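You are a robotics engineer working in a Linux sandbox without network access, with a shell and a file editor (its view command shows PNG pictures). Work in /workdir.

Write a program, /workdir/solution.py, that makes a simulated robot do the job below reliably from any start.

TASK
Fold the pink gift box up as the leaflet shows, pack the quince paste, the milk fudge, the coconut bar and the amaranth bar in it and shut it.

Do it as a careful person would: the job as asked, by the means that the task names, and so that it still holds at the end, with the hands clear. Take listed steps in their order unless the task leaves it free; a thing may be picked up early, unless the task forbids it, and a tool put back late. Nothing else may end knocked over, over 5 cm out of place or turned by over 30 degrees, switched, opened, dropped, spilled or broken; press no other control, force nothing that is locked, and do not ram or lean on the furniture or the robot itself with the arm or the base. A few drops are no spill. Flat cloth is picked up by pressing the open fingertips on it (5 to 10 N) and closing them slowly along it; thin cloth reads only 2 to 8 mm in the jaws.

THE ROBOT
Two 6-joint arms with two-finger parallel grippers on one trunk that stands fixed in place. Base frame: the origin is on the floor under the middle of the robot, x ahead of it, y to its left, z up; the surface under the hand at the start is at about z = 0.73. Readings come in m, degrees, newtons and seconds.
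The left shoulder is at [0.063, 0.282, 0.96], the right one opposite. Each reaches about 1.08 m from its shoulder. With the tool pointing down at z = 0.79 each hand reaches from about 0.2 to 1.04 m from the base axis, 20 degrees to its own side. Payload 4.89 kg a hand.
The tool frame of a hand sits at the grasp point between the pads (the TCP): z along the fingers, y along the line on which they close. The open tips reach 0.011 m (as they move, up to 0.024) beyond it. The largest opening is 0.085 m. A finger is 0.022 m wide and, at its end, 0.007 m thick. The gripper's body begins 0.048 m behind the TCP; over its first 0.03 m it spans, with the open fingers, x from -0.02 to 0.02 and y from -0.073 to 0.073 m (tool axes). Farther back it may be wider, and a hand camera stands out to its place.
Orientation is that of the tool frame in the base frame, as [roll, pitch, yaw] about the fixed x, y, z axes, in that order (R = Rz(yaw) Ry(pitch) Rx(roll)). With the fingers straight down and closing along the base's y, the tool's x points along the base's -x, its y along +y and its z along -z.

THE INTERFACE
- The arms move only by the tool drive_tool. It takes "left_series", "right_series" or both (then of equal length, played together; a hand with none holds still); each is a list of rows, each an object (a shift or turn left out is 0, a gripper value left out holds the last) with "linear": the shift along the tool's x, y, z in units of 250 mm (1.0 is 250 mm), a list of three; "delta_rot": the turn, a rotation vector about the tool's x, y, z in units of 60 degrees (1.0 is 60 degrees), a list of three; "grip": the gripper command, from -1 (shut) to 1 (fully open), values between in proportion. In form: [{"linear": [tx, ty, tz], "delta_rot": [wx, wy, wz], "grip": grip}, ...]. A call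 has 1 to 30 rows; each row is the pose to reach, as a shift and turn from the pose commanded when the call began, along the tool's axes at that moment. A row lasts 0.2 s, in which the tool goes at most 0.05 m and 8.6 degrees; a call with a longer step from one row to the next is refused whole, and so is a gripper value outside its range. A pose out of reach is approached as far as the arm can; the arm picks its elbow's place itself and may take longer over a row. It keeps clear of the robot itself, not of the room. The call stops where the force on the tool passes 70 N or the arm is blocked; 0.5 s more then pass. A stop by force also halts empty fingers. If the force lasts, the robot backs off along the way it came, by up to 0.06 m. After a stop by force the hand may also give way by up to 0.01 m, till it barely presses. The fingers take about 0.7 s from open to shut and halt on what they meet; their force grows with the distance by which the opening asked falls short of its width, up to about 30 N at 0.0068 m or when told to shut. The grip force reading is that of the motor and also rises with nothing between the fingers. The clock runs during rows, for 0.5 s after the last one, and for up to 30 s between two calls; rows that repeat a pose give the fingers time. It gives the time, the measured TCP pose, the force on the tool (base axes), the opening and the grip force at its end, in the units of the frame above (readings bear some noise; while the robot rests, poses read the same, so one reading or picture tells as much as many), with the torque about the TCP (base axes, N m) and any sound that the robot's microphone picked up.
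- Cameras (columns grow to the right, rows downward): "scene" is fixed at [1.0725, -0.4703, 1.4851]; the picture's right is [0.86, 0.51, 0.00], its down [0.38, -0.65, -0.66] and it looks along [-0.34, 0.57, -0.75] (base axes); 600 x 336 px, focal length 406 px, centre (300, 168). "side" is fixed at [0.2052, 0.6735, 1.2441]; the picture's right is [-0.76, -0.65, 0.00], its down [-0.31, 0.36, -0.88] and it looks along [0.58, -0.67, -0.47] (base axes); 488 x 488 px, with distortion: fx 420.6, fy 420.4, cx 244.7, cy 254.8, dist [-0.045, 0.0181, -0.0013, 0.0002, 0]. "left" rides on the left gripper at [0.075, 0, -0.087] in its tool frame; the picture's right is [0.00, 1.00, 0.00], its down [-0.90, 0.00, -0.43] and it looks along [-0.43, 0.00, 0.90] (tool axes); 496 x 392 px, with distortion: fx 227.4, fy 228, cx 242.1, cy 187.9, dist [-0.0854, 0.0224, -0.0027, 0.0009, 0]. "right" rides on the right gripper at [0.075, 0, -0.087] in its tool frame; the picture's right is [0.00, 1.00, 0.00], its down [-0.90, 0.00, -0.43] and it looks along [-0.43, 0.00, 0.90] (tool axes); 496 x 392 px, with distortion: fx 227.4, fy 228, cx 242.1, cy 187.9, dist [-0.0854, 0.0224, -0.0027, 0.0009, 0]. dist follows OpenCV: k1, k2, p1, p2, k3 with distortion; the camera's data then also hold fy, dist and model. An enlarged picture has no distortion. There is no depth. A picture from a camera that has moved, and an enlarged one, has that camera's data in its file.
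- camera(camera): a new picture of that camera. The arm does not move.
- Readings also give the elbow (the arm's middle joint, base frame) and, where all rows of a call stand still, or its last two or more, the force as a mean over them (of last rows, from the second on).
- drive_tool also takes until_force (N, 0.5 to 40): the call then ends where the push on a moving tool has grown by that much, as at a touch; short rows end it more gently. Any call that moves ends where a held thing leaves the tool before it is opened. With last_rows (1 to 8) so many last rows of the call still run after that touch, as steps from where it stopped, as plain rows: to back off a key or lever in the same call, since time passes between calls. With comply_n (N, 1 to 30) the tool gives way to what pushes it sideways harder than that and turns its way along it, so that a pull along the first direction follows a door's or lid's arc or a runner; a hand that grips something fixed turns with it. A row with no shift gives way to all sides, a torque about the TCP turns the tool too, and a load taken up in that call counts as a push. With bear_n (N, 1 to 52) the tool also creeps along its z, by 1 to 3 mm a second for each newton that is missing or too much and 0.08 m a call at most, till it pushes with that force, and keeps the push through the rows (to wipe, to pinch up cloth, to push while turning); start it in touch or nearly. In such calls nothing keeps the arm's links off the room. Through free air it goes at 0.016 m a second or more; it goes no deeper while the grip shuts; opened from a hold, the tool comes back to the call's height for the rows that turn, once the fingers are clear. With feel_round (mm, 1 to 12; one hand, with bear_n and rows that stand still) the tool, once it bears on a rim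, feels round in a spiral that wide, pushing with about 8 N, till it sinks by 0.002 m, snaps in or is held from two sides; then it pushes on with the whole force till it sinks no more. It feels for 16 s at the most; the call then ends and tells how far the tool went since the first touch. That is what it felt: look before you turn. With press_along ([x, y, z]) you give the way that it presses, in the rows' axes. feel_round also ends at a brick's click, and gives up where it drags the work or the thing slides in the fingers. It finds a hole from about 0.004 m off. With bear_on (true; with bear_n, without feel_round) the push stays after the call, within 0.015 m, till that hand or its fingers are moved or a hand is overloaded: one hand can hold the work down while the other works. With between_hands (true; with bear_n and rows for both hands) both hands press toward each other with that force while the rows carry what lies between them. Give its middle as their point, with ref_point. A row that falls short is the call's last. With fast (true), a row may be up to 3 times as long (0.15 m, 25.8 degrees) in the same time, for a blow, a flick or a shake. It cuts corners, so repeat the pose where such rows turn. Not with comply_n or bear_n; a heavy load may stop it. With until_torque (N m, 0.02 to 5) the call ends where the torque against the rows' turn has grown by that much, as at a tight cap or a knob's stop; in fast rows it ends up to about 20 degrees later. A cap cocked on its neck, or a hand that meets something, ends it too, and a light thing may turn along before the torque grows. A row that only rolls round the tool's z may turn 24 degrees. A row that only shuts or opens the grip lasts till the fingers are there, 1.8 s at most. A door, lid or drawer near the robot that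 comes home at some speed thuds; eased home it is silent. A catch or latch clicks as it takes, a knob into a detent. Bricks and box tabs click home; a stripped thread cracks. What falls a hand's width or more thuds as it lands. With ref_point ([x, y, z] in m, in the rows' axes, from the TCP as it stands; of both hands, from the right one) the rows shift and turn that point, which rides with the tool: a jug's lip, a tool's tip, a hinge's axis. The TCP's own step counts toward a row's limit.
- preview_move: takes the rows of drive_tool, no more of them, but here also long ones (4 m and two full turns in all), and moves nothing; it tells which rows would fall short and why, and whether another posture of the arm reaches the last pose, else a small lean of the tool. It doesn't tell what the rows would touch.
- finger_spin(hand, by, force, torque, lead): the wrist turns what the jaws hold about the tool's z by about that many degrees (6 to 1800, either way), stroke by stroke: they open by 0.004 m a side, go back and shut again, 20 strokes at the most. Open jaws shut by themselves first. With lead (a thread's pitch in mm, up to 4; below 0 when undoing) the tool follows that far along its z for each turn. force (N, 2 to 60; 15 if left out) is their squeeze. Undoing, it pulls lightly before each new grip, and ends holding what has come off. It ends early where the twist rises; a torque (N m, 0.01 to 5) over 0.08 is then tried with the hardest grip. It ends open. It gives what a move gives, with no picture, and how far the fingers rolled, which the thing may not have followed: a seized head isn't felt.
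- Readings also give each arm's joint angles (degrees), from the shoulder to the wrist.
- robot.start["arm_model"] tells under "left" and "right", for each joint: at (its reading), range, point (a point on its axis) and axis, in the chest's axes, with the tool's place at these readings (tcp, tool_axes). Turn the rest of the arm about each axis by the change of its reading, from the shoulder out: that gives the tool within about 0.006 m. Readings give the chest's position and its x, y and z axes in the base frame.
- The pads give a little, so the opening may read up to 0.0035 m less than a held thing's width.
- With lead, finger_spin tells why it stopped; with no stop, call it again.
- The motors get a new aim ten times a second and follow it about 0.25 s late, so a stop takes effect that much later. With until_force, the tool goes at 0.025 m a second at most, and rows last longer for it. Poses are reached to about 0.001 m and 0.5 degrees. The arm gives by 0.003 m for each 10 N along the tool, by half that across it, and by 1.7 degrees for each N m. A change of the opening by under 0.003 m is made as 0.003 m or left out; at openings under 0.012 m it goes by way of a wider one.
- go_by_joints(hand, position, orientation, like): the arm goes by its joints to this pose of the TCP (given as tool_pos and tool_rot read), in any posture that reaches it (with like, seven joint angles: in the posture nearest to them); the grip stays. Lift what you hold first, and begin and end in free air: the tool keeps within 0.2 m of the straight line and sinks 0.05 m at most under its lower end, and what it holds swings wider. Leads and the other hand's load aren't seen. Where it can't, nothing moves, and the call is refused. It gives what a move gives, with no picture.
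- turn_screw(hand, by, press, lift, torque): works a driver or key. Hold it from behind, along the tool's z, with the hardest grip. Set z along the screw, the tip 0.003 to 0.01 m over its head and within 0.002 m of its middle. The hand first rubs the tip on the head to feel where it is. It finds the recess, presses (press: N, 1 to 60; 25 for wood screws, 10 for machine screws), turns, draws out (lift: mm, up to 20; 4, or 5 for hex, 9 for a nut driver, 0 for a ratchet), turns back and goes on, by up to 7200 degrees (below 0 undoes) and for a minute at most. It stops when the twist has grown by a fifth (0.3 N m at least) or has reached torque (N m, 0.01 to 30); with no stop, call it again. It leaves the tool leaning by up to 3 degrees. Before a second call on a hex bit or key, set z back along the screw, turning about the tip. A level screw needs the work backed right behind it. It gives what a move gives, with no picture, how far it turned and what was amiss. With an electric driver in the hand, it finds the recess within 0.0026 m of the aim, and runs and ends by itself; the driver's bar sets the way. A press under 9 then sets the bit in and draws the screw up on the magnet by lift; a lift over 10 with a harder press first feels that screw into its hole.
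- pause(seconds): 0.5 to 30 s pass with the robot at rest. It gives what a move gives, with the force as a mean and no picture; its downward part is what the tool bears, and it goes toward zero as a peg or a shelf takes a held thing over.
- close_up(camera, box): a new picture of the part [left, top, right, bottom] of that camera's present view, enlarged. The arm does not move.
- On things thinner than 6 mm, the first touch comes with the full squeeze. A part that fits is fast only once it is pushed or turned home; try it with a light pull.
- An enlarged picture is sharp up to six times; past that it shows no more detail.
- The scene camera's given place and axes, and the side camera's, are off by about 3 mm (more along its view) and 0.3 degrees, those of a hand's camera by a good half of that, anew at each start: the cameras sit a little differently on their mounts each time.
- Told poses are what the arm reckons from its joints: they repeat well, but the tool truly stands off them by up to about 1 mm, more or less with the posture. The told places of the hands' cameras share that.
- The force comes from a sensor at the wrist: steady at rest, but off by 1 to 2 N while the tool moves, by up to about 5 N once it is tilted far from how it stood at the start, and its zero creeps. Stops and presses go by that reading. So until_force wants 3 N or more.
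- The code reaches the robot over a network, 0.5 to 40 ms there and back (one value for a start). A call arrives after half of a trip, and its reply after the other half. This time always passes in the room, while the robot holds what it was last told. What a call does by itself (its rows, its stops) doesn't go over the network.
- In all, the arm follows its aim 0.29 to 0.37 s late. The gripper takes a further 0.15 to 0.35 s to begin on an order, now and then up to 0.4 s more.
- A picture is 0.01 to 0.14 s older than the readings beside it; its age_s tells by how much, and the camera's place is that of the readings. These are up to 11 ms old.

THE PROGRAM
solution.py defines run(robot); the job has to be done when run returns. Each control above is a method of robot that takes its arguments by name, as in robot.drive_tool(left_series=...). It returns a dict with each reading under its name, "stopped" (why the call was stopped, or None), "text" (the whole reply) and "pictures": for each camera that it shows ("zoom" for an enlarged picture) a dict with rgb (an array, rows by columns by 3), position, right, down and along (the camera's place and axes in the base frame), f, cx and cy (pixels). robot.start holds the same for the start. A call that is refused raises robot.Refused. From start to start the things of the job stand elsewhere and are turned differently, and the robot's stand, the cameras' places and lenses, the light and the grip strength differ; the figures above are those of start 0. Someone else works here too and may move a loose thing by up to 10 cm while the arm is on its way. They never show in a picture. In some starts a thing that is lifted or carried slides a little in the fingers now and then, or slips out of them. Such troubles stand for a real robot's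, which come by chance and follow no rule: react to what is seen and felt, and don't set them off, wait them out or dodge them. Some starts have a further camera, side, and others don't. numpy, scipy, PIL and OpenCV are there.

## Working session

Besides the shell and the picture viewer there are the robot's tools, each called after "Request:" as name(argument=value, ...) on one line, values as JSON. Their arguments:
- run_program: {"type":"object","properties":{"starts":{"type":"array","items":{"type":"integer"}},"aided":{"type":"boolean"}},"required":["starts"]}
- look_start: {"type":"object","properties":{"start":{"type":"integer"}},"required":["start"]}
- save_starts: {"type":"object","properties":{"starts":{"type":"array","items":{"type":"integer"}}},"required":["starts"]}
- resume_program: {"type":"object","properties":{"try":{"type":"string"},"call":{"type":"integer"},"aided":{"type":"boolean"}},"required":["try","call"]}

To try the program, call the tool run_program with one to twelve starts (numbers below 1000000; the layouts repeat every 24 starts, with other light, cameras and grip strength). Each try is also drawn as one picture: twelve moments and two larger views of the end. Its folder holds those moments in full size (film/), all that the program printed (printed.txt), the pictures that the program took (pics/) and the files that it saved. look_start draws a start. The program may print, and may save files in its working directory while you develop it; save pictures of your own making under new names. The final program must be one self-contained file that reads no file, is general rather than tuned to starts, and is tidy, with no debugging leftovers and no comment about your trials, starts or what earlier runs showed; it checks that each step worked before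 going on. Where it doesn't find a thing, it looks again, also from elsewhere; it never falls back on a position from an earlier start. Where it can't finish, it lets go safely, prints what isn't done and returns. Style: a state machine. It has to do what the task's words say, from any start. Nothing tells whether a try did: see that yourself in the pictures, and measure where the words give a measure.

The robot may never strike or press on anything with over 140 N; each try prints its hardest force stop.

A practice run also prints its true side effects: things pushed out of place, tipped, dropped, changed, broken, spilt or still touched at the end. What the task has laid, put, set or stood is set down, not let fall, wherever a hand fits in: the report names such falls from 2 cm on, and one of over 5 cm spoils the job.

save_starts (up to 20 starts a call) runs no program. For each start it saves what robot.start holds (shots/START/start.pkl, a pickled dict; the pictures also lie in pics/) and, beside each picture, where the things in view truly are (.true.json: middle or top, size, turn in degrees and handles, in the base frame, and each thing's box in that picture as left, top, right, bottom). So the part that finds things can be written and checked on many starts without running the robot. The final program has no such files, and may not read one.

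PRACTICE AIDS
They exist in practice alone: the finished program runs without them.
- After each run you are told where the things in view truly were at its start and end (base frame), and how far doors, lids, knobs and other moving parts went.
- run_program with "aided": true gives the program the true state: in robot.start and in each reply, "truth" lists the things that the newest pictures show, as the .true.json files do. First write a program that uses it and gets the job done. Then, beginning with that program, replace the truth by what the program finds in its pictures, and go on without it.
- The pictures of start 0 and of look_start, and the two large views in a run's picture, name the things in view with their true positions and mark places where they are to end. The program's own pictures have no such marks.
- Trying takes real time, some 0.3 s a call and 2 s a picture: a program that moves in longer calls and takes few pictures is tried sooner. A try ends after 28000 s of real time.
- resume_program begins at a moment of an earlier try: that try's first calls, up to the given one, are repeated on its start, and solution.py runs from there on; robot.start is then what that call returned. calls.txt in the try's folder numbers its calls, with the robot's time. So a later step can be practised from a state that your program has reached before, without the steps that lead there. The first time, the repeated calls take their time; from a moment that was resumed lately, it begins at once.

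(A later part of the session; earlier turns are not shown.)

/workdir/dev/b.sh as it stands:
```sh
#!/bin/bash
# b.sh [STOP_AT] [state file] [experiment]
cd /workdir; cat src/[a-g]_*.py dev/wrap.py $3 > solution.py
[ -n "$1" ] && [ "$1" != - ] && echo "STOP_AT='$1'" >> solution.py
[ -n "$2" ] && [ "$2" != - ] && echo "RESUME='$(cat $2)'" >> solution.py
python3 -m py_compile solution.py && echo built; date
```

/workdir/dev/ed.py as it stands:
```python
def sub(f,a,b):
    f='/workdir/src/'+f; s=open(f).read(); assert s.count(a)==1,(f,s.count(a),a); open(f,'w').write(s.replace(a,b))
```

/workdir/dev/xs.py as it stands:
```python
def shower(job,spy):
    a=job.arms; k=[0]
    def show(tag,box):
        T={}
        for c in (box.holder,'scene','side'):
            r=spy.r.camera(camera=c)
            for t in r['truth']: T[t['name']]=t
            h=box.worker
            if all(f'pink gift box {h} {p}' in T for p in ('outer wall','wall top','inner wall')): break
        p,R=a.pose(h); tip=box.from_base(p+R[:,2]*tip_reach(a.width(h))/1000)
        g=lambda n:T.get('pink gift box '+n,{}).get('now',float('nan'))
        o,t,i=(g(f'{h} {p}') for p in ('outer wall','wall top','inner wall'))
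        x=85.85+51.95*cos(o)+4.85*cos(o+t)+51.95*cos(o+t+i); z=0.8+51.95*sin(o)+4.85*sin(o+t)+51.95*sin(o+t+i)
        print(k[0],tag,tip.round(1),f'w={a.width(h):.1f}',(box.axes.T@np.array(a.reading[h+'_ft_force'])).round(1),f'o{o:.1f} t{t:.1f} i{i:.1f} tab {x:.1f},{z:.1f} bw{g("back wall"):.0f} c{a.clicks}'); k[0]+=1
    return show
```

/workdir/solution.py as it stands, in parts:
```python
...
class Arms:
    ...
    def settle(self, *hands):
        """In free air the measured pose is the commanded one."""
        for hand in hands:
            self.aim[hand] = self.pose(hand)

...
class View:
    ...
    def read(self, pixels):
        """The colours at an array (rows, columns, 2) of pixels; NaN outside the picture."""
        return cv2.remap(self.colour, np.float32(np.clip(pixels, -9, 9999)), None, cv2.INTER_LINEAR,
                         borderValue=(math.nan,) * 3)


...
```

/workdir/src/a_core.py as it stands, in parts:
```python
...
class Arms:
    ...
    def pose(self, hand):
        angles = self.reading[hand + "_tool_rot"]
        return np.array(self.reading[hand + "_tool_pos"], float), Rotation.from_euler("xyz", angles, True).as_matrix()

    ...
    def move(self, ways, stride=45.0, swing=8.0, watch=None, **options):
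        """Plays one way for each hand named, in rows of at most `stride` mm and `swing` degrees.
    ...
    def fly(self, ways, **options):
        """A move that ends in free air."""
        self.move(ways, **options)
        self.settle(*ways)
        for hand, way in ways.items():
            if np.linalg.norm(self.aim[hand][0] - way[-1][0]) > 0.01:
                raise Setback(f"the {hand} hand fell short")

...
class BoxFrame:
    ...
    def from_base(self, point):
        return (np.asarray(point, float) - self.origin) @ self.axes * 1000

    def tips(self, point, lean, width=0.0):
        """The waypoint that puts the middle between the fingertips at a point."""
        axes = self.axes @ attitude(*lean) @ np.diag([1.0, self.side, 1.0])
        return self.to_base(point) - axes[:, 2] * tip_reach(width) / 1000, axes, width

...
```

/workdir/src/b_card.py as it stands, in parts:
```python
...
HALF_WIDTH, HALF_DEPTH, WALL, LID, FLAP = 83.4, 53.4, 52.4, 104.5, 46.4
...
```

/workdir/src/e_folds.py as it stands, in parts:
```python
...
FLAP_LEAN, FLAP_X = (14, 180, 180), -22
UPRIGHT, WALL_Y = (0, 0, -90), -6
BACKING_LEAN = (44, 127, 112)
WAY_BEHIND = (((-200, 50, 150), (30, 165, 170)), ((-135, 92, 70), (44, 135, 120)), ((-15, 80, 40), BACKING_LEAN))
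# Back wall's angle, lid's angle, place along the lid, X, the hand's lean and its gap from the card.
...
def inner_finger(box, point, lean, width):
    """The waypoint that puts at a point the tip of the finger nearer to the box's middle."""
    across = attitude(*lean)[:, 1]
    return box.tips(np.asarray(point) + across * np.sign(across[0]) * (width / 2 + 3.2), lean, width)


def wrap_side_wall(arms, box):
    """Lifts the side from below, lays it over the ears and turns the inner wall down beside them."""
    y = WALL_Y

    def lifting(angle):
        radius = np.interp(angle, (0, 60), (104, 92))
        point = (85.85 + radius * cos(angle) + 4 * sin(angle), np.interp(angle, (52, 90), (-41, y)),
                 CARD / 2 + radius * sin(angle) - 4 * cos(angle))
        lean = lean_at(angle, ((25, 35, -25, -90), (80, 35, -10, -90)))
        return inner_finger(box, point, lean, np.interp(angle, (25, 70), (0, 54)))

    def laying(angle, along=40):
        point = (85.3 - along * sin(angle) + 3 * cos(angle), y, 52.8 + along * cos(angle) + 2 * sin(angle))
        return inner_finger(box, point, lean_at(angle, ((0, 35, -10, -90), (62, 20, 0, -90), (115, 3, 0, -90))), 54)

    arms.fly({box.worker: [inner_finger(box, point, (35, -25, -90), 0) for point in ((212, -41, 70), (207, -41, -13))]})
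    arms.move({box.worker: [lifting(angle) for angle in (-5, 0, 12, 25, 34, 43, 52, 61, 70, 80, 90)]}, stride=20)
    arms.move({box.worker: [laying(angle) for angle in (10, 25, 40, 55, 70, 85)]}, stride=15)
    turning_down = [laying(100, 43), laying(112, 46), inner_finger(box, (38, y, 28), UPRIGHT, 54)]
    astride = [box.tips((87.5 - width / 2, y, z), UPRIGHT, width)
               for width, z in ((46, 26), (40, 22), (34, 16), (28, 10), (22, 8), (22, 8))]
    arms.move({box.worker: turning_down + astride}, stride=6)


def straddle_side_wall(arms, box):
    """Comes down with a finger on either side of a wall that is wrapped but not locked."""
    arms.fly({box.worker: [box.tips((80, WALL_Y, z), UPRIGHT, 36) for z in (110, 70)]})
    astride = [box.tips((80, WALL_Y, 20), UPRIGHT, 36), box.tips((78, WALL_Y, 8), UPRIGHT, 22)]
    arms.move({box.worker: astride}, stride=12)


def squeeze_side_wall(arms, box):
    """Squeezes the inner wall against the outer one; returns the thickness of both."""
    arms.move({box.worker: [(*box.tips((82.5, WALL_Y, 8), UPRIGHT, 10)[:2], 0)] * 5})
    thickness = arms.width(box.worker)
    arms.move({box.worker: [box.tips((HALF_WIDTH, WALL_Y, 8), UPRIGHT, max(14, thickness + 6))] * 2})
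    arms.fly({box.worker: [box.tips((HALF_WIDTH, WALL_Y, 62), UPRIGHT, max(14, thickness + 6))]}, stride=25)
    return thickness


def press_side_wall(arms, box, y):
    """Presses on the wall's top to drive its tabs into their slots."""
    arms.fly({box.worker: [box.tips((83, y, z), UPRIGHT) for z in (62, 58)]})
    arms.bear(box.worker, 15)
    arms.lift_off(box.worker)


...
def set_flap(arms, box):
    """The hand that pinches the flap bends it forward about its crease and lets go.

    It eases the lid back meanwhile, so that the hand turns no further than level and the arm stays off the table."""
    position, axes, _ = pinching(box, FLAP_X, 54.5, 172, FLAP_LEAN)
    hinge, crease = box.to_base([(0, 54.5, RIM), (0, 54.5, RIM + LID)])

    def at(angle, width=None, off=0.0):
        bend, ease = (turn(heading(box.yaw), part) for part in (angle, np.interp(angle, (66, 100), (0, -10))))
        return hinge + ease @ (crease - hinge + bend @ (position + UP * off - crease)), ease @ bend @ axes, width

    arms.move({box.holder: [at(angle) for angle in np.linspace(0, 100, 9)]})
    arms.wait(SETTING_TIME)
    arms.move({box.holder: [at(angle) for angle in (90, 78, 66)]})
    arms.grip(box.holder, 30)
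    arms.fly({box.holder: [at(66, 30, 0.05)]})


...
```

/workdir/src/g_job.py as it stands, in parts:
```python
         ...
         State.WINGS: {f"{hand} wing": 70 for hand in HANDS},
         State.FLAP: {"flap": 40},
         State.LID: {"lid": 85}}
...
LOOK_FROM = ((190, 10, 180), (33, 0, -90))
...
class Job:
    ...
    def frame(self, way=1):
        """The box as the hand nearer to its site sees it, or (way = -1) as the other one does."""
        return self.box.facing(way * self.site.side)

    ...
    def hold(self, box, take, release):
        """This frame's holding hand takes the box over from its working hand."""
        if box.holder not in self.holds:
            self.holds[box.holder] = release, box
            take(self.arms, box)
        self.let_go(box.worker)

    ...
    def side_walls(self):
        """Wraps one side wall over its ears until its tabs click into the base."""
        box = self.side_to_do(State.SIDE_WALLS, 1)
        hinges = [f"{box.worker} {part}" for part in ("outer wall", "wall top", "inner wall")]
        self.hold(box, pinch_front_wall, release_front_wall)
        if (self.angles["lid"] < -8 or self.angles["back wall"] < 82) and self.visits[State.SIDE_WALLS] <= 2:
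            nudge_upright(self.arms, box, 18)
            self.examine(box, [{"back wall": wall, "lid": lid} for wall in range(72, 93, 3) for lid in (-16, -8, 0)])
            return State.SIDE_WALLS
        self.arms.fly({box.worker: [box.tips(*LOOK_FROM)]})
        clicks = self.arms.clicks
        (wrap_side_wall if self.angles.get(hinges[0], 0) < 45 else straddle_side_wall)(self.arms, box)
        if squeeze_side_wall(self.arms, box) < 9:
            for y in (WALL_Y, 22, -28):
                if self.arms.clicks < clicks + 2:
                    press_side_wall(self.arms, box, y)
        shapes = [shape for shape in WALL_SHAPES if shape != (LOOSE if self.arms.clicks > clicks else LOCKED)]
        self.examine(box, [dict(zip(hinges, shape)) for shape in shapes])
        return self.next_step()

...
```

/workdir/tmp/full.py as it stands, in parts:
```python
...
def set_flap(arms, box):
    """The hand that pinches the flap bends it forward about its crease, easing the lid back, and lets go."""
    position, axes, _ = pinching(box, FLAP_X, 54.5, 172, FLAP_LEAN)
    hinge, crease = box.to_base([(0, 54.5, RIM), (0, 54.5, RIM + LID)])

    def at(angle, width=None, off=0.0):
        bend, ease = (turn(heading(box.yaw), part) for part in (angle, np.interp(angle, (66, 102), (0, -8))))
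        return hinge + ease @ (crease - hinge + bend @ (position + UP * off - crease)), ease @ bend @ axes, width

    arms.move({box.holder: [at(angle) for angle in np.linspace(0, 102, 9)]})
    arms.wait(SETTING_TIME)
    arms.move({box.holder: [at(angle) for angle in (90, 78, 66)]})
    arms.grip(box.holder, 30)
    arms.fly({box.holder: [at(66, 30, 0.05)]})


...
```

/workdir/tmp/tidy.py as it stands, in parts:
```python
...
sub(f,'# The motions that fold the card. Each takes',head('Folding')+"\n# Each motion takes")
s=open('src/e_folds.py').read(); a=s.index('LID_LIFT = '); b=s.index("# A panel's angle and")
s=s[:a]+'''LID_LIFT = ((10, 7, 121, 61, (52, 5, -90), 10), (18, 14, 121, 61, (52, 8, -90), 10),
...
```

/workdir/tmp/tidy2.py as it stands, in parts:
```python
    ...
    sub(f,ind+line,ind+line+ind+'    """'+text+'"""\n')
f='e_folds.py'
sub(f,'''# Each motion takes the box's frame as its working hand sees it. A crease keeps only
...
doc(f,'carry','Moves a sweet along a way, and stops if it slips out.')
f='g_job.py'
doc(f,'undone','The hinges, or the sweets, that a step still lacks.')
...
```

Request:
resume_program(try="072_start44", call=143, aided=true)

```text
start 44: the program ran to its end; ended at 294 s after 30 calls; force stops 0; side effects: sweets box front is still touched; picture: runs/076_start44/film.png
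truly, at the start (base frame, m): pink gift box middle [0.687, -0.026, 0.731], turned -67.0 degrees; quince paste middle [0.69, 0.252, 0.739], turned -162.0 degrees; pink gift box inside top [0.691, -0.024, 0.732], turned -67.0 degrees; milk fudge middle [0.715, -0.289, 0.739], turned 136.0 degrees; coconut bar middle [0.803, -0.253, 0.739], turned 172.0 degrees; amaranth bar middle [0.84, 0.209, 0.739], turned -30.0 degrees; pink gift box right front ear middle [0.657, -0.155, 0.731], turned to -0.0 degrees (shut 90.0, open 0.0); pink gift box left inner wall middle [0.621, 0.129, 0.731], turned to 0.0 degrees (shut 90.0, open 0.0); pink gift box left wall top middle [0.632, 0.103, 0.731], turned to 0.0 degrees (shut 90.0, open 0.0); pink gift box front wall middle [0.615, -0.057, 0.731], turned to 0.0 degrees (shut 90.0, open 0.0); pink gift box right inner wall middle [0.753, -0.181, 0.731], turned to 0.0 degrees (shut 90.0, open 0.0); pink gift box right wall top middle [0.742, -0.155, 0.731], turned to 0.0 degrees (shut 90.0, open 0.0); pink gift box right outer wall middle [0.731, -0.129, 0.731], turned to -0.0 degrees (shut 90.0, open 0.0); pink gift box left outer wall middle [0.643, 0.077, 0.731], turned to -0.0 degrees (shut 90.0, open 0.0); brass wing nut middle [0.79, 0.397, 0.83], turned -90.0 degrees; pink gift box left front ear middle [0.574, 0.042, 0.731], turned to -0.0 degrees (shut 90.0, open 0.0)
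truly, at the end (base frame, m): pink gift box middle [0.595, -0.002, 0.731], turned -89.0 degrees; quince paste middle [0.691, 0.288, 0.739], turned -90.0 degrees; pink gift box inside top [0.599, -0.002, 0.732], turned -89.0 degrees; milk fudge middle [0.715, -0.289, 0.739], turned 136.0 degrees; coconut bar middle [0.803, -0.253, 0.739], turned 172.0 degrees; amaranth bar middle [0.84, 0.209, 0.739], turned -30.0 degrees; pink gift box right wall top middle [0.596, -0.086, 0.784], turned to 73.5 degrees (shut 90.0, open 0.0); pink gift box front wall middle [0.542, -0.002, 0.757], turned to 89.9 degrees (shut 90.0, open 0.0); pink gift box left front ear middle [0.564, 0.08, 0.756], turned to 93.1 degrees (shut 90.0, open 0.0); pink gift box right inner wall middle [0.596, -0.082, 0.759], turned to 104.7 degrees (shut 90.0, open 0.0); pink gift box right outer wall middle [0.596, -0.088, 0.757], turned to 89.6 degrees (shut 90.0, open 0.0); pink gift box right front ear middle [0.566, -0.086, 0.756], turned to 89.5 degrees (shut 90.0, open 0.0); pink gift box right lid wing middle [0.66, -0.098, 0.837], turned to 0.0 degrees (shut 90.0, open 0.0); pink gift box right back ear middle [0.629, -0.085, 0.758], turned to 89.4 degrees (shut 90.0, open 0.0); pink gift box left back ear middle [0.627, 0.083, 0.758], turned to 87.9 degrees (shut 90.0, open 0.0); pink gift box left outer wall middle [0.594, 0.11, 0.731], turned to 0.1 degrees (shut 90.0, open 0.0)
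truly, parts that move: pink gift box right front ear turns from 90 (shut) to 0 (open) degrees: -0 at the start, -0 to 92.6 on the way, 89.5 at the end; pink gift box left inner wall turns from 90 (shut) to 0 (open) degrees: 0 at the start, 0 to 0 on the way, 0 at the end; pink gift box left wall top turns from 90 (shut) to 0 (open) degrees: 0 at the start, 0 to 0 on the way, -0 at the end; pink gift box front wall turns from 90 (shut) to 0 (open) degrees: 0 at the start, 0 to 90.1 on the way, 89.9 at the end; pink gift box right inner wall turns from 90 (shut) to 0 (open) degrees: 0 at the start, 0 to 105 on the way, 104.7 at the end; pink gift box right wall top turns from 90 (shut) to 0 (open) degrees: 0 at the start, 0 to 93.5 on the way, 73.5 at the end; pink gift box right outer wall turns from 90 (shut) to 0 (open) degrees: -0 at the start, -0 to 90.4 on the way, 89.6 at the end; pink gift box left outer wall turns from 90 (shut) to 0 (open) degrees: -0 at the start, -0 to 0.1 on the way, 0.1 at the end
```

```bash
cd /workdir; cut -c1-200 runs/076*/log.txt
```

```text
   ! 150 experiment/wrap_side_wall row 14 (right hand): the held thing left the tool r:z0.762 w22.1 F0.2
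0 wrapped [76.9 -5.9  8. ] w=22.1 [-1.3 -0.6  0.9] o89.9 t93.3 i67.1 tab 63.6,3.6 bw84 c0
1 w17 [78.4 -6.2  7.8] w=18.2 [0.2 0.2 0.2] o89.2 t93.5 i72.0 tab 68.0,2.4 bw85 c0
2 w13.5 [79.9 -6.   7.8] w=14.5 [ 0.8 -0.3  0.1] o89.1 t83.6 i86.3 tab 71.9,2.4 bw85 c0
3 w10.5 [81.4 -6.3  7.8] w=11.9 [0.2 0.3 0.5] o89.3 t78.1 i95.1 tab 75.0,2.3 bw85 c0
4 w7 [83.3 -5.7  7.8] w=7.9 [ 0.3 -0.3  0.3] o89.6 t73.8 i104.7 tab 79.8,2.2 bwnan c0
5 z6 [83.3 -5.5  7.6] w=7.6 [-0.6 -0.3  2.4] o89.6 t74.3 i104.3 tab 79.9,2.2 bwnan c0
   ! 157 experiment row 2 (right hand): the held thing left the tool r:z0.760 w7.6 F1.8
6 z4 [83.2 -5.5  5.2] w=7.6 [-0.1 -0.7  2.9] o89.6 t74.3 i104.2 tab 79.8,2.2 bw85 c0
7 open [83.4 -5.7  4.3] w=13.5 [-0.7 -0.4  0.4] o89.6 t73.5 i105.0 tab 79.8,2.2 bw84 c0
8 up [83.4 -5.6 62.2] w=13.5 [-0.2 -0.7 -0.3] o89.6 t73.4 i105.0 tab 79.8,2.2 bwnan c0
9 pressed [83.  -6.4 69.6] w=0.0 [-0.8 -0.6 -0.2] o89.6 t73.5 i104.7 tab 79.6,2.2 bwnan c0
[294s #163] end
```

```bash
cd /workdir; cat dev/xs.py > dev/x77.py; cat >> dev/x77.py <<'P'
def experiment(job,spy):
    a=job.arms; box=job.frame(1); S=shower(job,spy); show=lambda t:S(t,box); h=box.worker
    a.fly({h:[box.tips(*LOOK_FROM)]}); wrap_side_wall(a,box)
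    a.move({h:[box.tips((83,WALL_Y,8),UPRIGHT,8)]*4}); show('w8')
    for x in (84,84.7,85.4,86.1,86.8):
        a.move({h:[box.tips((x,WALL_Y,8),UPRIGHT,8)]*2}); show(f'x{x}')
    for z in (6,4):
        a.move({h:[box.tips((86,WALL_Y,z),UPRIGHT,8)]*2}); show(f'z{z}')
    a.move({h:[box.tips((84.5,WALL_Y,4),UPRIGHT,8)]*2}); show('back')
    a.move({h:[box.tips((83.5,WALL_Y,4),UPRIGHT,14)]*2}); show('open')
    a.fly({h: [box.tips((HALF_WIDTH, WALL_Y, 62), UPRIGHT, 14)]}, stride=25); show('up')
    if a.clicks<2: press_side_wall(a,box,WALL_Y); show('pressed')
P
dev/b.sh - runs/072_start44/state_143.b64 dev/x77.py
```

```text
built
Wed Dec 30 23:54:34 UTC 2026
```

Request:
resume_program(try="072_start44", call=143, aided=true)

```text
start 44: the program ran to its end; ended at 298 s after 35 calls; force stops 0; side effects: sweets box front is still touched; picture: runs/077_start44/film.png
truly, at the start (base frame, m): pink gift box middle [0.687, -0.026, 0.731], turned -67.0 degrees; quince paste middle [0.69, 0.252, 0.739], turned -162.0 degrees; pink gift box inside top [0.691, -0.024, 0.732], turned -67.0 degrees; milk fudge middle [0.715, -0.289, 0.739], turned 136.0 degrees; coconut bar middle [0.803, -0.253, 0.739], turned 172.0 degrees; amaranth bar middle [0.84, 0.209, 0.739], turned -30.0 degrees; pink gift box right front ear middle [0.657, -0.155, 0.731], turned to -0.0 degrees (shut 90.0, open 0.0); pink gift box left inner wall middle [0.621, 0.129, 0.731], turned to 0.0 degrees (shut 90.0, open 0.0); pink gift box left wall top middle [0.632, 0.103, 0.731], turned to 0.0 degrees (shut 90.0, open 0.0); pink gift box front wall middle [0.615, -0.057, 0.731], turned to 0.0 degrees (shut 90.0, open 0.0); pink gift box right inner wall middle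 [0.753, -0.181, 0.731], turned to 0.0 degrees (shut 90.0, open 0.0); pink gift box right wall top middle [0.742, -0.155, 0.731], turned to 0.0 degrees (shut 90.0, open 0.0); pink gift box right outer wall middle [0.731, -0.129, 0.731], turned to -0.0 degrees (shut 90.0, open 0.0); pink gift box left outer wall middle [0.643, 0.077, 0.731], turned to -0.0 degrees (shut 90.0, open 0.0); brass wing nut middle [0.79, 0.397, 0.83], turned -90.0 degrees; pink gift box left front ear middle [0.574, 0.042, 0.731], turned to -0.0 degrees (shut 90.0, open 0.0)
truly, at the end (base frame, m): pink gift box middle [0.595, -0.002, 0.731], turned -89.0 degrees; quince paste middle [0.691, 0.288, 0.739], turned -90.0 degrees; pink gift box inside top [0.599, -0.002, 0.732], turned -89.0 degrees; milk fudge middle [0.715, -0.289, 0.739], turned 136.0 degrees; coconut bar middle [0.803, -0.253, 0.739], turned 172.0 degrees; amaranth bar middle [0.84, 0.209, 0.739], turned -30.0 degrees; pink gift box right wall top middle [0.596, -0.085, 0.783], turned to 89.1 degrees (shut 90.0, open 0.0); pink gift box front wall middle [0.542, -0.002, 0.757], turned to 90.0 degrees (shut 90.0, open 0.0); pink gift box left front ear middle [0.564, 0.08, 0.756], turned to 93.1 degrees (shut 90.0, open 0.0); pink gift box right inner wall middle [0.596, -0.083, 0.758], turned to 90.1 degrees (shut 90.0, open 0.0); pink gift box right outer wall middle [0.596, -0.088, 0.757], turned to 89.5 degrees (shut 90.0, open 0.0); pink gift box right lid wing middle [0.656, -0.098, 0.837], turned to 0.0 degrees (shut 90.0, open 0.0); pink gift box right front ear middle [0.566, -0.086, 0.756], turned to 89.5 degrees (shut 90.0, open 0.0); pink gift box right back ear middle [0.628, -0.085, 0.757], turned to 89.4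 degrees (shut 90.0, open 0.0); pink gift box left back ear middle [0.626, 0.083, 0.757], turned to 87.9 degrees (shut 90.0, open 0.0); pink gift box left outer wall middle [0.594, 0.11, 0.731], turned to 0.2 degrees (shut 90.0, open 0.0)
truly, parts that move: pink gift box right front ear turns from 90 (shut) to 0 (open) degrees: -0 at the start, -0 to 92.6 on the way, 89.5 at the end; pink gift box left inner wall turns from 90 (shut) to 0 (open) degrees: 0 at the start, 0 to 0 on the way, 0 at the end; pink gift box left wall top turns from 90 (shut) to 0 (open) degrees: 0 at the start, 0 to 0 on the way, -0 at the end; pink gift box front wall turns from 90 (shut) to 0 (open) degrees: 0 at the start, 0 to 90.1 on the way, 90 at the end; pink gift box right inner wall turns from 90 (shut) to 0 (open) degrees: 0 at the start, 0 to 102.3 on the way, 90.1 at the end; pink gift box right wall top turns from 90 (shut) to 0 (open) degrees: 0 at the start, 0 to 92.9 on the way, 89.1 at the end; pink gift box right outer wall turns from 90 (shut) to 0 (open) degrees: -0 at the start, -0 to 90.4 on the way, 89.5 at the end; pink gift box left outer wall turns from 90 (shut) to 0 (open) degrees: -0 at the start, -0 to 0.2 on the way, 0.2 at the end
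```

```bash
cd /workdir; cut -c1-200 runs/077*/log.txt
```

```text
   ! 150 experiment/wrap_side_wall row 14 (right hand): the held thing left the tool r:z0.762 w22.1 F0.6
0 w8 [83.  -6.   8.4] w=7.3 [ 0.7 -0.5  0. ] o89.6 t77.4 i101.9 tab 80.5,1.9 bwnan c0
1 x84 [83.2 -6.   8.4] w=7.3 [ 0.4 -0.6  0.2] o89.6 t78.1 i101.3 tab 80.6,1.8 bwnan c0
2 x84.7 [84.5 -6.3  8.4] w=6.9 [-1.6 -0.5  0.5] o89.6 t78.9 i101.3 tab 81.3,1.8 bwnan c0
   ! 155 experiment row 1 (right hand): the held thing left the tool r:z0.763 w6.9 F0.7
3 x85.4 [85.2 -6.1  8.5] w=6.9 [-3.3 -1.1  0.6] o89.6 t79.2 i101.2 tab 81.5,1.7 bwnan c0
4 x86.1 [85.2 -6.1  8.5] w=6.9 [-3.2 -1.1  0.3] o89.6 t79.2 i101.2 tab 81.5,1.7 bwnan c0
5 x86.8 [85.7 -6.   8.5] w=7.3 [-4.4 -1.4  0.9] o89.6 t79.5 i100.9 tab 81.5,1.7 bwnan c0
6 z6 [85.3 -6.1  7.1] w=6.9 [-3.2 -1.1  1.8] o89.6 t80.5 i99.9 tab 81.4,1.6 bwnan c0
7 z4 [85.3 -5.8  5. ] w=7.3 [-3.9 -1.   2.3] o89.6 t81.8 i98.6 tab 81.4,1.5 bw84 c0
8 back [84.6 -6.   3.7] w=6.3 [-0.8 -0.3  0.4] o89.6 t82.3 i98.1 tab 81.4,1.5 bw84 c0
9 open [83.5 -6.4  3.7] w=13.5 [-0.5 -0.7  0.1] o89.5 t82.3 i96.8 tab 80.2,1.5 bw84 c0
10 up [83.3 -6.2 61.7] w=13.5 [-0.4 -0.5 -0.2] o89.5 t82.3 i96.8 tab 80.2,1.5 bwnan c0
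   ! 165 press_side_wall/bear  heard: click, click
11 pressed [83.4 -5.9 68.8] w=0.0 [-0.7 -0.4  0. ] o89.5 t89.1 i90.1 tab 80.3,0.9 bwnan c2
[298s #166] end
```

```bash
cd /workdir; cp -r src src_v2; python3 - <<'P'
import sys; sys.path.insert(0,'dev')
from ed import sub
s=open('src/e_folds.py').read()
a=s.index('    turning_down = [laying(100, 43)'); b=s.index('def press_side_wall')
new='''    turning_down = [laying(100, 43), laying(112, 46), inner_finger(box, (38, y, 28), UPRIGHT, 54)]
    arms.move({box.worker: turning_down + astride(box, CLOSING_ROUND)}, stride=6)


def rewrap_side_wall(arms, box):
    """One finger stands a side that has sprung back up again, the other turns its inner wall down."""
    def at(x, z, tilt, width):
        return box.tips((x, WALL_Y, z), (tilt, 0, -90), width)

    arms.fly({box.worker: [at(125, 105, 40, 54), at(120, 52, 40, 54)]})
    turning_down = [at(67, 52, 40, 54), at(65.5, 43, 25, 50), at(65, 33, 10, 46)]
    arms.move({box.worker: turning_down + astride(box, CLOSING_ROUND)}, stride=6)


def seat_side_wall(arms, box):
    """Pushes the inner wall's foot out against the ears and strokes it down, so that its tabs enter their slots."""
    arms.move({box.worker: astride(box, [(80, 10, 15)] + [(83, 10, 9)] * 3)})
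    arms.move({box.worker: astride(box, [(87.5, 10, 9)] * 2 + [(87.5, 4.5, 9)] * 2)}, stride=2)
    arms.move({box.worker: astride(box, [(HALF_WIDTH, 5, 16)] * 2)})
    arms.fly({box.worker: astride(box, [(HALF_WIDTH, 62, 16)])}, stride=25)


'''
open('src/e_folds.py','w').write(s[:a]+new+s[b:])
sub('e_folds.py','def wrap_side_wall(arms, box):','''def astride(box, stations):
    """Waypoints with a finger on either side of the side wall, for stations of X, Z and opening."""
    return [box.tips((x, WALL_Y, z), UPRIGHT, width) for x, z, width in stations]


def wrap_side_wall(arms, box):''')
sub('e_folds.py','UPRIGHT, WALL_Y = (0, 0, -90), -6\n','UPRIGHT, WALL_Y = (0, 0, -90), -6\nCLOSING_ROUND = ((64.5, 26, 46), (67.5, 22, 40), (70.5, 16, 34), (73.5, 11, 28), (76.5, 10, 22), (76.5, 10, 22))\n')
sub('g_job.py','''else straddle_side_wall)(self.arms, box)
        if squeeze_side_wall(self.arms, box) < 9:
            for y in (WALL_Y, 22, -28):
                if self.arms.clicks < clicks + 2:
                    press_side_wall(self.arms, box, y)
''','''else rewrap_side_wall)(self.arms, box)
        seat_side_wall(self.arms, box)
        for y in (WALL_Y, 22, -28):
            if self.arms.clicks < clicks + 2:
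                press_side_wall(self.arms, box, y)
''')
P
cat dev/xs.py > dev/x78.py; cat >> dev/x78.py <<'P'
def experiment(job,spy):
    a=job.arms; S=shower(job,spy); move=a.move
    for way in (1,-1):
        box=job.frame(way); show=lambda t:S(t,box); h=box.worker; c=a.clicks
        job.hold(box, pinch_front_wall, release_front_wall)
        a.fly({h:[box.tips(*LOOK_FROM)]}); (rewrap_side_wall if REWRAP and way>0 else wrap_side_wall)(a,box); show('wrapped')
        def slow(ways,stride=45.,swing=8.,watch=None,**o): move(ways,stride,swing,watch,**o); show(f's{stride}')
        a.move=slow; seat_side_wall(a,box); a.move=move
        if a.clicks<c+2: press_side_wall(a,box,WALL_Y); show('pressed')
        a.fly({h:[box.tips(*LOOK_FROM)]})
REWRAP=True
P
tail -3 runs/075_start44/calls.txt
dev/b.sh - runs/072_start44/state_163.b64 dev/x78.py; python3 - <<'P'
s=open('/workdir/solution.py').read()
s=s.replace("    a=job.arms; S=shower(job,spy); move=a.move\n","    a=job.arms; S=shower(job,spy); move=a.move; a.settle('right')\n")
open('/workdir/solution.py','w').write(s)
P
```

```text
193 314.8 s drive_tool
194 314.8 s camera
195 314.8 s camera
built
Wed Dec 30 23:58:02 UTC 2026
```

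Request:
resume_program(try="075_start44", call=193, aided=true)

```text
start 44: the program ran to its end; ended at 372 s after 46 calls; force stops 0; side effects: sweets box front is still touched; picture: runs/078_start44/film.png
truly, at the start (base frame, m): pink gift box middle [0.687, -0.026, 0.731], turned -67.0 degrees; quince paste middle [0.69, 0.252, 0.739], turned -162.0 degrees; pink gift box inside top [0.691, -0.024, 0.732], turned -67.0 degrees; milk fudge middle [0.715, -0.289, 0.739], turned 136.0 degrees; coconut bar middle [0.803, -0.253, 0.739], turned 172.0 degrees; amaranth bar middle [0.84, 0.209, 0.739], turned -30.0 degrees; pink gift box right front ear middle [0.657, -0.155, 0.731], turned to -0.0 degrees (shut 90.0, open 0.0); pink gift box left inner wall middle [0.621, 0.129, 0.731], turned to 0.0 degrees (shut 90.0, open 0.0); pink gift box left wall top middle [0.632, 0.103, 0.731], turned to 0.0 degrees (shut 90.0, open 0.0); pink gift box front wall middle [0.615, -0.057, 0.731], turned to 0.0 degrees (shut 90.0, open 0.0); pink gift box right inner wall middle [0.753, -0.181, 0.731], turned to 0.0 degrees (shut 90.0, open 0.0); pink gift box right wall top middle [0.742, -0.155, 0.731], turned to 0.0 degrees (shut 90.0, open 0.0); pink gift box right outer wall middle [0.731, -0.129, 0.731], turned to -0.0 degrees (shut 90.0, open 0.0); pink gift box left outer wall middle [0.643, 0.077, 0.731], turned to -0.0 degrees (shut 90.0, open 0.0); brass wing nut middle [0.79, 0.397, 0.83], turned -90.0 degrees; pink gift box left front ear middle [0.574, 0.042, 0.731], turned to -0.0 degrees (shut 90.0, open 0.0)
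truly, at the end (base frame, m): pink gift box middle [0.595, 0.002, 0.731], turned -89.0 degrees; quince paste middle [0.691, 0.288, 0.739], turned -90.0 degrees; pink gift box inside top [0.599, 0.002, 0.732], turned -89.0 degrees; milk fudge middle [0.715, -0.289, 0.739], turned 136.0 degrees; coconut bar middle [0.803, -0.253, 0.739], turned 172.0 degrees; amaranth bar middle [0.84, 0.209, 0.739], turned -30.0 degrees; pink gift box front wall middle [0.542, 0.001, 0.757], turned to 90.1 degrees (shut 90.0, open 0.0); pink gift box right wall top middle [0.597, -0.082, 0.783], turned to 88.2 degrees (shut 90.0, open 0.0); pink gift box right inner wall middle [0.597, -0.079, 0.758], turned to 91.0 degrees (shut 90.0, open 0.0); pink gift box right outer wall middle [0.597, -0.085, 0.757], turned to 89.5 degrees (shut 90.0, open 0.0); pink gift box right back ear middle [0.628, -0.082, 0.757], turned to 89.4 degrees (shut 90.0, open 0.0); pink gift box back wall middle [0.65, 0.002, 0.757], turned to 87.2 degrees (shut 90.0, open 0.0); pink gift box left front ear middle [0.564, 0.085, 0.755], turned to 89.5 degrees (shut 90.0, open 0.0); pink gift box lid middle [0.655, 0.002, 0.835], turned to -1.4 degrees (shut 90.0, open 0.0); pink gift box left inner wall middle [0.594, 0.081, 0.759], turned to 99.2 degrees (shut 90.0, open 0.0); pink gift box right lid wing middle [0.657, -0.094, 0.837], turned to 0.0 degrees (shut 90.0, open 0.0)
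truly, parts that move: pink gift box right front ear turns from 90 (shut) to 0 (open) degrees: -0 at the start, -0 to 90.2 on the way, 89.5 at the end; pink gift box left inner wall turns from 90 (shut) to 0 (open) degrees: 0 at the start, 0 to 100.5 on the way, 99.2 at the end; pink gift box left wall top turns from 90 (shut) to 0 (open) degrees: 0 at the start, 0 to 102.9 on the way, 75.4 at the end; pink gift box front wall turns from 90 (shut) to 0 (open) degrees: 0 at the start, 0 to 90.3 on the way, 90.1 at the end; pink gift box right inner wall turns from 90 (shut) to 0 (open) degrees: 0 at the start, 0 to 107.9 on the way, 91 at the end; pink gift box right wall top turns from 90 (shut) to 0 (open) degrees: 0 at the start, 0 to 88.2 on the way, 88.2 at the end; pink gift box right outer wall turns from 90 (shut) to 0 (open) degrees: -0 at the start, -0 to 90.3 on the way, 89.5 at the end; pink gift box left outer wall turns from 90 (shut) to 0 (open) degrees: -0 at the start, -0 to 90.5 on the way, 89.4 at the end
```

```bash
cd /workdir; cut -c1-200 runs/078*/log.txt
```

```text
   ! 168 experiment/rewrap_side_wall row 21 (right hand): the held thing left the tool r:z0.765 w21.1 F0.3
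0 wrapped [76.7 -5.6 10.1] w=20.8 [-0.5 -0.5  1. ] o90.0 t71.2 i90.1 tab 64.6,5.1 bw83 c0
1 s45.0 [83.2 -6.4  9.6] w=9.2 [-0.9 -0.3  0.3] o89.6 t73.2 i105.6 tab 80.1,2.3 bw83 c0
2 s2 [86.8 -5.4  5.9] w=9.6 [-3.8 -0.6  2.5] o89.7 t77.0 i103.4 tab 81.5,1.9 bw83 c0
3 s45.0 [83.5 -6.1  4.7] w=15.5 [-0.2 -0.1  0.6] o89.6 t77.1 i101.9 tab 80.2,1.9 bw83 c0
4 s25 [83.6 -5.7 62.1] w=15.5 [-0.4 -0.5 -0.3] o89.6 t77.1 i101.9 tab 80.2,1.9 bwnan c0
   ! 175 press_side_wall/bear  heard: click, click
5 pressed [83.1 -5.8 68.9] w=0.0 [-0.7 -0.7 -0.3] o89.5 t88.2 i91.0 tab 80.3,1.0 bwnan c2
   pinch_front_wall w=2.0 F=20.2
   ! 186 experiment/wrap_side_wall row 13 (left hand): the held thing left the tool l:z0.764 w20.5 F0.7
6 wrapped [76.3 -5.5 10.3] w=20.5 [ 0.1 -0.1  0.9] o90.5 t102.9 i57.8 tab 63.9,2.4 bwnan c2
7 s45.0 [82.2 -6.6 11.1] w=11.2 [-2.2 -1.   2.8] o89.3 t77.1 i96.8 tab 75.6,2.3 bwnan c2
   ! 189 seat_side_wall/slow row 6 (left hand): the held thing left the tool l:z0.765 w9.9 F2.2
8 s2 [85.4 -5.3  7.2] w=10.6 [-5.3 -1.4  4.8] o89.4 t75.5 i99.9 tab 77.0,2.3 bwnan c2
9 s2 [85.4 -5.3  7.2] w=10.6 [-5.3 -1.4  4.8] o89.4 t75.5 i99.9 tab 77.0,2.3 bwnan c2
10 s45.0 [83.4 -6.   5.3] w=15.8 [ 0.5 -1.3  0. ] o89.4 t74.8 i100.5 tab 76.9,2.3 bwnan c2
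11 s25 [83.3 -5.8 62.4] w=16.5 [ 0.4 -0.6 -0.2] o89.4 t74.8 i100.4 tab 76.8,2.3 bwnan c2
12 pressed [83.1 -6.  70. ] w=0.0 [ 0.  -0.3 -0.8] o89.4 t75.4 i99.3 tab 76.4,2.3 bwnan c2
[372s #196] end
```

```bash
cd /workdir; python3 - <<'P'
import sys; sys.path.insert(0,'dev')
from ed import sub
s=open('src/e_folds.py').read()
a=s.index('def seat_side_wall'); b=s.index('def press_side_wall')
new='''def seat_side_wall(arms, box):
    """Squeezes the inner wall against the outer one, so that its tabs stand over their slots.

    The inner finger stays on it while the jaws ease off, and strokes it down until the slots hold the tabs."""
    arms.move({box.worker: [(*box.tips((82.5, WALL_Y, 10), UPRIGHT, 10)[:2], 0)] * 5})
    x = box.from_base(arms.pose(box.worker)[0])[0]
    arms.move({box.worker: astride(box, [(x + 1.5, 10, 0)] * 2 + [(x + 3, 10, 9)] * 3)})
    arms.move({box.worker: astride(box, [(x + 3, 4.5, 9)] * 2)}, stride=2)
    arms.move({box.worker: astride(box, [(x, 5, 16)] * 2)})
    arms.fly({box.worker: astride(box, [(x, 62, 16)])}, stride=25)


'''
open('src/e_folds.py','w').write(s[:a]+new+s[b:])
s=open('dev/xs.py').read().replace("c{a.clicks}')","c{a.clicks}','pink gift box' in T and box.from_base(T['pink gift box']['centre'])[:2].round())"); open('dev/xs.py','w').write(s)
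P
cat dev/xs.py > dev/x79.py; sed -n '/^def experiment/,$p' dev/x78.py | sed 's/REWRAP=True/REWRAP=False/' >> dev/x79.py;  dev/b.sh - runs/072_start44/state_143.b64 dev/x79.py
```

```text
built
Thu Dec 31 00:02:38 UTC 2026
```

Request:
resume_program(try="072_start44", call=143, aided=true)

```text
start 44: the program ran to its end; ended at 327 s after 48 calls; force stops 0; side effects: sweets box front is still touched; picture: runs/079_start44/film.png
truly, at the start (base frame, m): pink gift box middle [0.687, -0.026, 0.731], turned -67.0 degrees; quince paste middle [0.69, 0.252, 0.739], turned -162.0 degrees; pink gift box inside top [0.691, -0.024, 0.732], turned -67.0 degrees; milk fudge middle [0.715, -0.289, 0.739], turned 136.0 degrees; coconut bar middle [0.803, -0.253, 0.739], turned 172.0 degrees; amaranth bar middle [0.84, 0.209, 0.739], turned -30.0 degrees; pink gift box right front ear middle [0.657, -0.155, 0.731], turned to -0.0 degrees (shut 90.0, open 0.0); pink gift box left inner wall middle [0.621, 0.129, 0.731], turned to 0.0 degrees (shut 90.0, open 0.0); pink gift box left wall top middle [0.632, 0.103, 0.731], turned to 0.0 degrees (shut 90.0, open 0.0); pink gift box front wall middle [0.615, -0.057, 0.731], turned to 0.0 degrees (shut 90.0, open 0.0); pink gift box right inner wall middle [0.753, -0.181, 0.731], turned to 0.0 degrees (shut 90.0, open 0.0); pink gift box right wall top middle [0.742, -0.155, 0.731], turned to 0.0 degrees (shut 90.0, open 0.0); pink gift box right outer wall middle [0.731, -0.129, 0.731], turned to -0.0 degrees (shut 90.0, open 0.0); pink gift box left outer wall middle [0.643, 0.077, 0.731], turned to -0.0 degrees (shut 90.0, open 0.0); brass wing nut middle [0.79, 0.397, 0.83], turned -90.0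 degrees; pink gift box left front ear middle [0.574, 0.042, 0.731], turned to -0.0 degrees (shut 90.0, open 0.0)
truly, at the end (base frame, m): pink gift box middle [0.596, -0.002, 0.731], turned -90.0 degrees; quince paste middle [0.691, 0.288, 0.739], turned -90.0 degrees; pink gift box inside top [0.6, -0.002, 0.732], turned -90.0 degrees; milk fudge middle [0.715, -0.289, 0.739], turned 136.0 degrees; coconut bar middle [0.803, -0.253, 0.739], turned 172.0 degrees; amaranth bar middle [0.84, 0.209, 0.739], turned -30.0 degrees; pink gift box front wall middle [0.542, -0.002, 0.757], turned to 89.4 degrees (shut 90.0, open 0.0); pink gift box right front ear middle [0.566, -0.086, 0.756], turned to 89.5 degrees (shut 90.0, open 0.0); pink gift box right wall top middle [0.596, -0.086, 0.783], turned to 89.7 degrees (shut 90.0, open 0.0); pink gift box right inner wall middle [0.596, -0.083, 0.758], turned to 89.8 degrees (shut 90.0, open 0.0); pink gift box right outer wall middle [0.596, -0.088, 0.757], turned to 89.5 degrees (shut 90.0, open 0.0); pink gift box right back ear middle [0.627, -0.085, 0.756], turned to 89.5 degrees (shut 90.0, open 0.0); pink gift box back wall middle [0.649, -0.001, 0.757], turned to 89.3 degrees (shut 90.0, open 0.0); pink gift box lid middle [0.651, -0.001, 0.835], turned to -0.3 degrees (shut 90.0, open 0.0); pink gift box left front ear middle [0.565, 0.082, 0.756], turned to 89.5 degrees (shut 90.0, open 0.0); pink gift box right lid wing middle [0.651, -0.098, 0.837], turned to 0.0 degrees (shut 90.0, open 0.0)
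truly, parts that move: pink gift box right front ear turns from 90 (shut) to 0 (open) degrees: -0 at the start, -0 to 92.6 on the way, 89.5 at the end; pink gift box left inner wall turns from 90 (shut) to 0 (open) degrees: 0 at the start, 0 to 105.2 on the way, 89.7 at the end; pink gift box left wall top turns from 90 (shut) to 0 (open) degrees: 0 at the start, 0 to 103 on the way, 89.5 at the end; pink gift box front wall turns from 90 (shut) to 0 (open) degrees: 0 at the start, 0 to 90.2 on the way, 89.4 at the end; pink gift box right inner wall turns from 90 (shut) to 0 (open) degrees: 0 at the start, 0 to 105.9 on the way, 89.8 at the end; pink gift box right wall top turns from 90 (shut) to 0 (open) degrees: 0 at the start, 0 to 96 on the way, 89.7 at the end; pink gift box right outer wall turns from 90 (shut) to 0 (open) degrees: -0 at the start, -0 to 90.3 on the way, 89.5 at the end; pink gift box left outer wall turns from 90 (shut) to 0 (open) degrees: -0 at the start, -0 to 90.5 on the way, 89.5 at the end
```

```bash
cd /workdir; cut -c1-200 runs/079*/log.txt
```

```text
0 wrapped [76.4 -6.4  9.7] w=22.1 [-0.9 -0.2  0.2] o90.0 t96.0 i63.7 tab 63.0,3.5 bw85 c0 [1. 0.]
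1 s45.0 [83.2 -6.2 10.2] w=6.3 [1.4 0.3 0.1] o90.3 t74.4 i105.9 tab 81.4,2.1 bwnan c0 [-0.  0.]
2 s45.0 [85.8 -6.3 10.2] w=8.9 [-2.3 -0.9  0.1] o89.6 t78.6 i101.8 tab 81.5,1.8 bwnan c0 [1. 0.]
3 s2 [86.2 -6.1  5. ] w=9.2 [-2.8 -0.3  1.6] o89.6 t82.9 i97.6 tab 81.5,1.4 bwnan c0 [1. 0.]
4 s45.0 [83.8 -6.2  5. ] w=15.8 [-0.6 -0.5  0.4] o89.5 t83.0 i96.1 tab 80.2,1.4 bw85 c0 [-0.  0.]
5 s25 [83.2 -6.3 62.1] w=15.8 [-0.5 -0.5 -0.2] o89.5 t83.0 i96.1 tab 80.2,1.4 bwnan c0 [1. 0.]
   ! 157 press_side_wall/bear  heard: click, click
6 pressed [83.  -6.  68.8] w=0.0 [-0.4 -0.7 -0.3] o89.5 t89.8 i89.9 tab 80.7,0.9 bwnan c2 [-0.  0.]
   pinch_front_wall w=2.0 F=19.5
7 wrapped [76.9 -5.4  9.9] w=22.1 [-1.8 -0.7  0.5] o90.4 t103.0 i57.7 tab 63.9,2.5 bwnan c2 [0. 0.]
8 s45.0 [83.1 -5.2 11. ] w=6.3 [ 0.5 -0.7  3.6] o90.0 t75.2 i105.2 tab 81.5,2.0 bwnan c2 [-1.  0.]
9 s45.0 [85.8 -5.6  9.7] w=9.2 [-3.6 -1.1  0.3] o89.6 t81.8 i98.6 tab 81.4,1.5 bwnan c2 [0. 1.]
10 s2 [85.7 -5.2  5.1] w=9.2 [-3.  -0.6  2.1] o89.5 t86.5 i94.0 tab 81.5,1.1 bwnan c2 [0. 1.]
11 s45.0 [83.7 -5.6  5. ] w=16.5 [0.5 0.2 0.4] o89.5 t86.5 i92.7 tab 80.3,1.1 bwnan c2 [-1.  1.]
12 s25 [83.7 -5.8 62.2] w=16.5 [ 0.1  0.1 -0.3] o89.5 t86.5 i92.7 tab 80.3,1.1 bwnan c2 [-1.  1.]
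   ! 175 press_side_wall/bear  heard: click, click
13 pressed [83.3 -5.8 68.7] w=0.0 [ 0.1 -1.1  0. ] o89.5 t89.5 i89.7 tab 80.3,0.9 bwnan c4 [-1.  1.]
[327s #177] end
```

```bash
cd /workdir; grep -h " FLAP" runs/07[02]_start*/log.txt | cut -c1-100; python3 - <<'P'
import sys; sys.path.insert(0,'dev')
from ed import sub
sub('e_folds.py','(66, 100), (0, -10)','(66, 102), (0, -12)')
sub('e_folds.py','np.linspace(0, 100, 9)','np.linspace(0, 102, 9)')
sub('g_job.py','{"flap": 40}','{"flap": 28}')
P
dev/b.sh - runs/072_start44/state_163.b64
```

```text
#342 FLAP 570s 633,-21,-90.2 e(1,-0,0) f=56/?
#370 FLAP 628s 683,-87,-90.4 e(1,0,-1) l=6/-0 f=52/?
#351 FLAP 578s 635,-20,-89.7 e(-1,0,-0) l=0/-1 f=56/?
#345 FLAP 580s 682,-1,-90.8 e(-1,1,-0) l=6/-0 f=52/?
#383 FLAP 634s 636,-116,-90.7 e(0,-0,-0) l=0/-1 f=56/?
#324 FLAP 548s 634,-20,-89.8 e(0,0,-0) f=60/?
#368 FLAP 606s 634,-21,-90.3 e(1,1,0) l=6/-0 f=52/?
#367 FLAP 609s 685,-80,-90.5 e(1,0,-1) l=6/-0 f=52/?
#449 FLAP 713s 588,-21,-89.6 e(0,0,-0) l=6/-0 f=52/?
#345 FLAP 591s 634,-100,-89.7 e(3,-0,-0) f=56/?
#299 FLAP 546s 634,101,-89.8 e(-0,0,-0) l=6/-1 f=48/?
#360 FLAP 610s 635,-22,-89.5 e(0,-0,-1) l=6/0 f=52/?
#323 FLAP 562s 634,-20,-90.2 e(-0,0,0) l=6/-1 f=52/?
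#365 FLAP 631s 683,56,-90.5 e(-0,-1,-0) f=56/?
#367 FLAP 629s 684,-85,-90.1 e(1,-0,0) l=6/-0 f=40/?
#348 FLAP 596s 682,66,-90.5 e(-0,0,1) l=6/-0 f=48/?
#370 FLAP 619s 638,10,-90.5 e(0,-1,1) l=6/-0 f=48/?
#353 FLAP 607s 634,-20,-90.0 e(-0,-1,-0) l=6/-0 f=52/?
#407 FLAP 680s 633,-70,-90.1 e(1,-0,0) f=60/?
#381 FLAP 665s 634,-41,-90.2 e(0,-1,0) f=56/?
#346 FLAP 595s 634,-46,-90.2 e(-1,-1,0) l=0/-3 f=44/?
built
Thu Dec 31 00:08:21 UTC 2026
```

Request:
resume_program(try="072_start44", call=163, aided=true)

```text
start 44: the program ran to its end; ended at 589 s after 180 calls; force stops 0; side effects: none; picture: runs/080_start44/film.png
truly, at the start (base frame, m): pink gift box middle [0.687, -0.026, 0.731], turned -67.0 degrees; quince paste middle [0.69, 0.252, 0.739], turned -162.0 degrees; pink gift box inside top [0.691, -0.024, 0.732], turned -67.0 degrees; milk fudge middle [0.715, -0.289, 0.739], turned 136.0 degrees; coconut bar middle [0.803, -0.253, 0.739], turned 172.0 degrees; amaranth bar middle [0.84, 0.209, 0.739], turned -30.0 degrees; pink gift box right front ear middle [0.657, -0.155, 0.731], turned to -0.0 degrees (shut 90.0, open 0.0); pink gift box left inner wall middle [0.621, 0.129, 0.731], turned to 0.0 degrees (shut 90.0, open 0.0); pink gift box left wall top middle [0.632, 0.103, 0.731], turned to 0.0 degrees (shut 90.0, open 0.0); pink gift box front wall middle [0.615, -0.057, 0.731], turned to 0.0 degrees (shut 90.0, open 0.0); pink gift box right inner wall middle [0.753, -0.181, 0.731], turned to 0.0 degrees (shut 90.0, open 0.0); pink gift box right wall top middle [0.742, -0.155, 0.731], turned to 0.0 degrees (shut 90.0, open 0.0); pink gift box right outer wall middle [0.731, -0.129, 0.731], turned to -0.0 degrees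 (shut 90.0, open 0.0); pink gift box left outer wall middle [0.643, 0.077, 0.731], turned to -0.0 degrees (shut 90.0, open 0.0); brass wing nut middle [0.79, 0.397, 0.83], turned -90.0 degrees; pink gift box left front ear middle [0.574, 0.042, 0.731], turned to -0.0 degrees (shut 90.0, open 0.0)
truly, at the end (base frame, m): pink gift box middle [0.632, -0.001, 0.731], turned -90.0 degrees; pink gift box inside top [0.636, -0.001, 0.732], turned -90.0 degrees; milk fudge middle [0.653, -0.038, 0.741], turned 89.0 degrees; coconut bar middle [0.611, -0.041, 0.741], turned 89.0 degrees; amaranth bar middle [0.613, 0.036, 0.741], turned -90.0 degrees; pink gift box right wall top middle [0.632, -0.085, 0.783], turned to 88.2 degrees (shut 90.0, open 0.0); pink gift box left wall top middle [0.632, 0.083, 0.783], turned to 91.7 degrees (shut 90.0, open 0.0); pink gift box right back ear middle [0.662, -0.085, 0.755], turned to 89.5 degrees (shut 90.0, open 0.0); pink gift box right outer wall middle [0.632, -0.087, 0.757], turned to 89.5 degrees (shut 90.0, open 0.0); pink gift box right lid wing middle [0.63, -0.079, 0.763], turned to 88.8 degrees (shut 90.0, open 0.0); pink gift box right inner wall middle [0.632, -0.082, 0.758], turned to 91.0 degrees (shut 90.0, open 0.0); pink gift box left lid wing middle [0.631, 0.077, 0.763], turned to 87.7 degrees (shut 90.0, open 0.0); pink gift box left outer wall middle [0.632, 0.085, 0.757], turned to 89.5 degrees (shut 90.0, open 0.0); pink gift box left inner wall middle [0.632, 0.08, 0.757], turned to 88.5 degrees (shut 90.0, open 0.0); pink gift box right front ear middle [0.601, -0.084, 0.756], turned to 89.5 degrees (shut 90.0, open 0.0); pink gift box left back ear middle [0.662, 0.083, 0.755], turned to 89.5 degrees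 (shut 90.0, open 0.0)
truly, parts that move: pink gift box right front ear turns from 90 (shut) to 0 (open) degrees: -0 at the start, -0 to 89.5 on the way, 89.5 at the end; pink gift box left inner wall turns from 90 (shut) to 0 (open) degrees: 0 at the start, 0 to 107.4 on the way, 88.5 at the end; pink gift box left wall top turns from 90 (shut) to 0 (open) degrees: 0 at the start, 0 to 102.8 on the way, 91.7 at the end; pink gift box front wall turns from 90 (shut) to 0 (open) degrees: 0 at the start, 0 to 90.2 on the way, 89.2 at the end; pink gift box right inner wall turns from 90 (shut) to 0 (open) degrees: 0 at the start, 0 to 107.1 on the way, 91 at the end; pink gift box right wall top turns from 90 (shut) to 0 (open) degrees: 0 at the start, 0 to 88.3 on the way, 88.2 at the end; pink gift box right outer wall turns from 90 (shut) to 0 (open) degrees: -0 at the start, -0 to 90 on the way, 89.5 at the end; pink gift box left outer wall turns from 90 (shut) to 0 (open) degrees: -0 at the start, -0 to 90.5 on the way, 89.5 at the end
```

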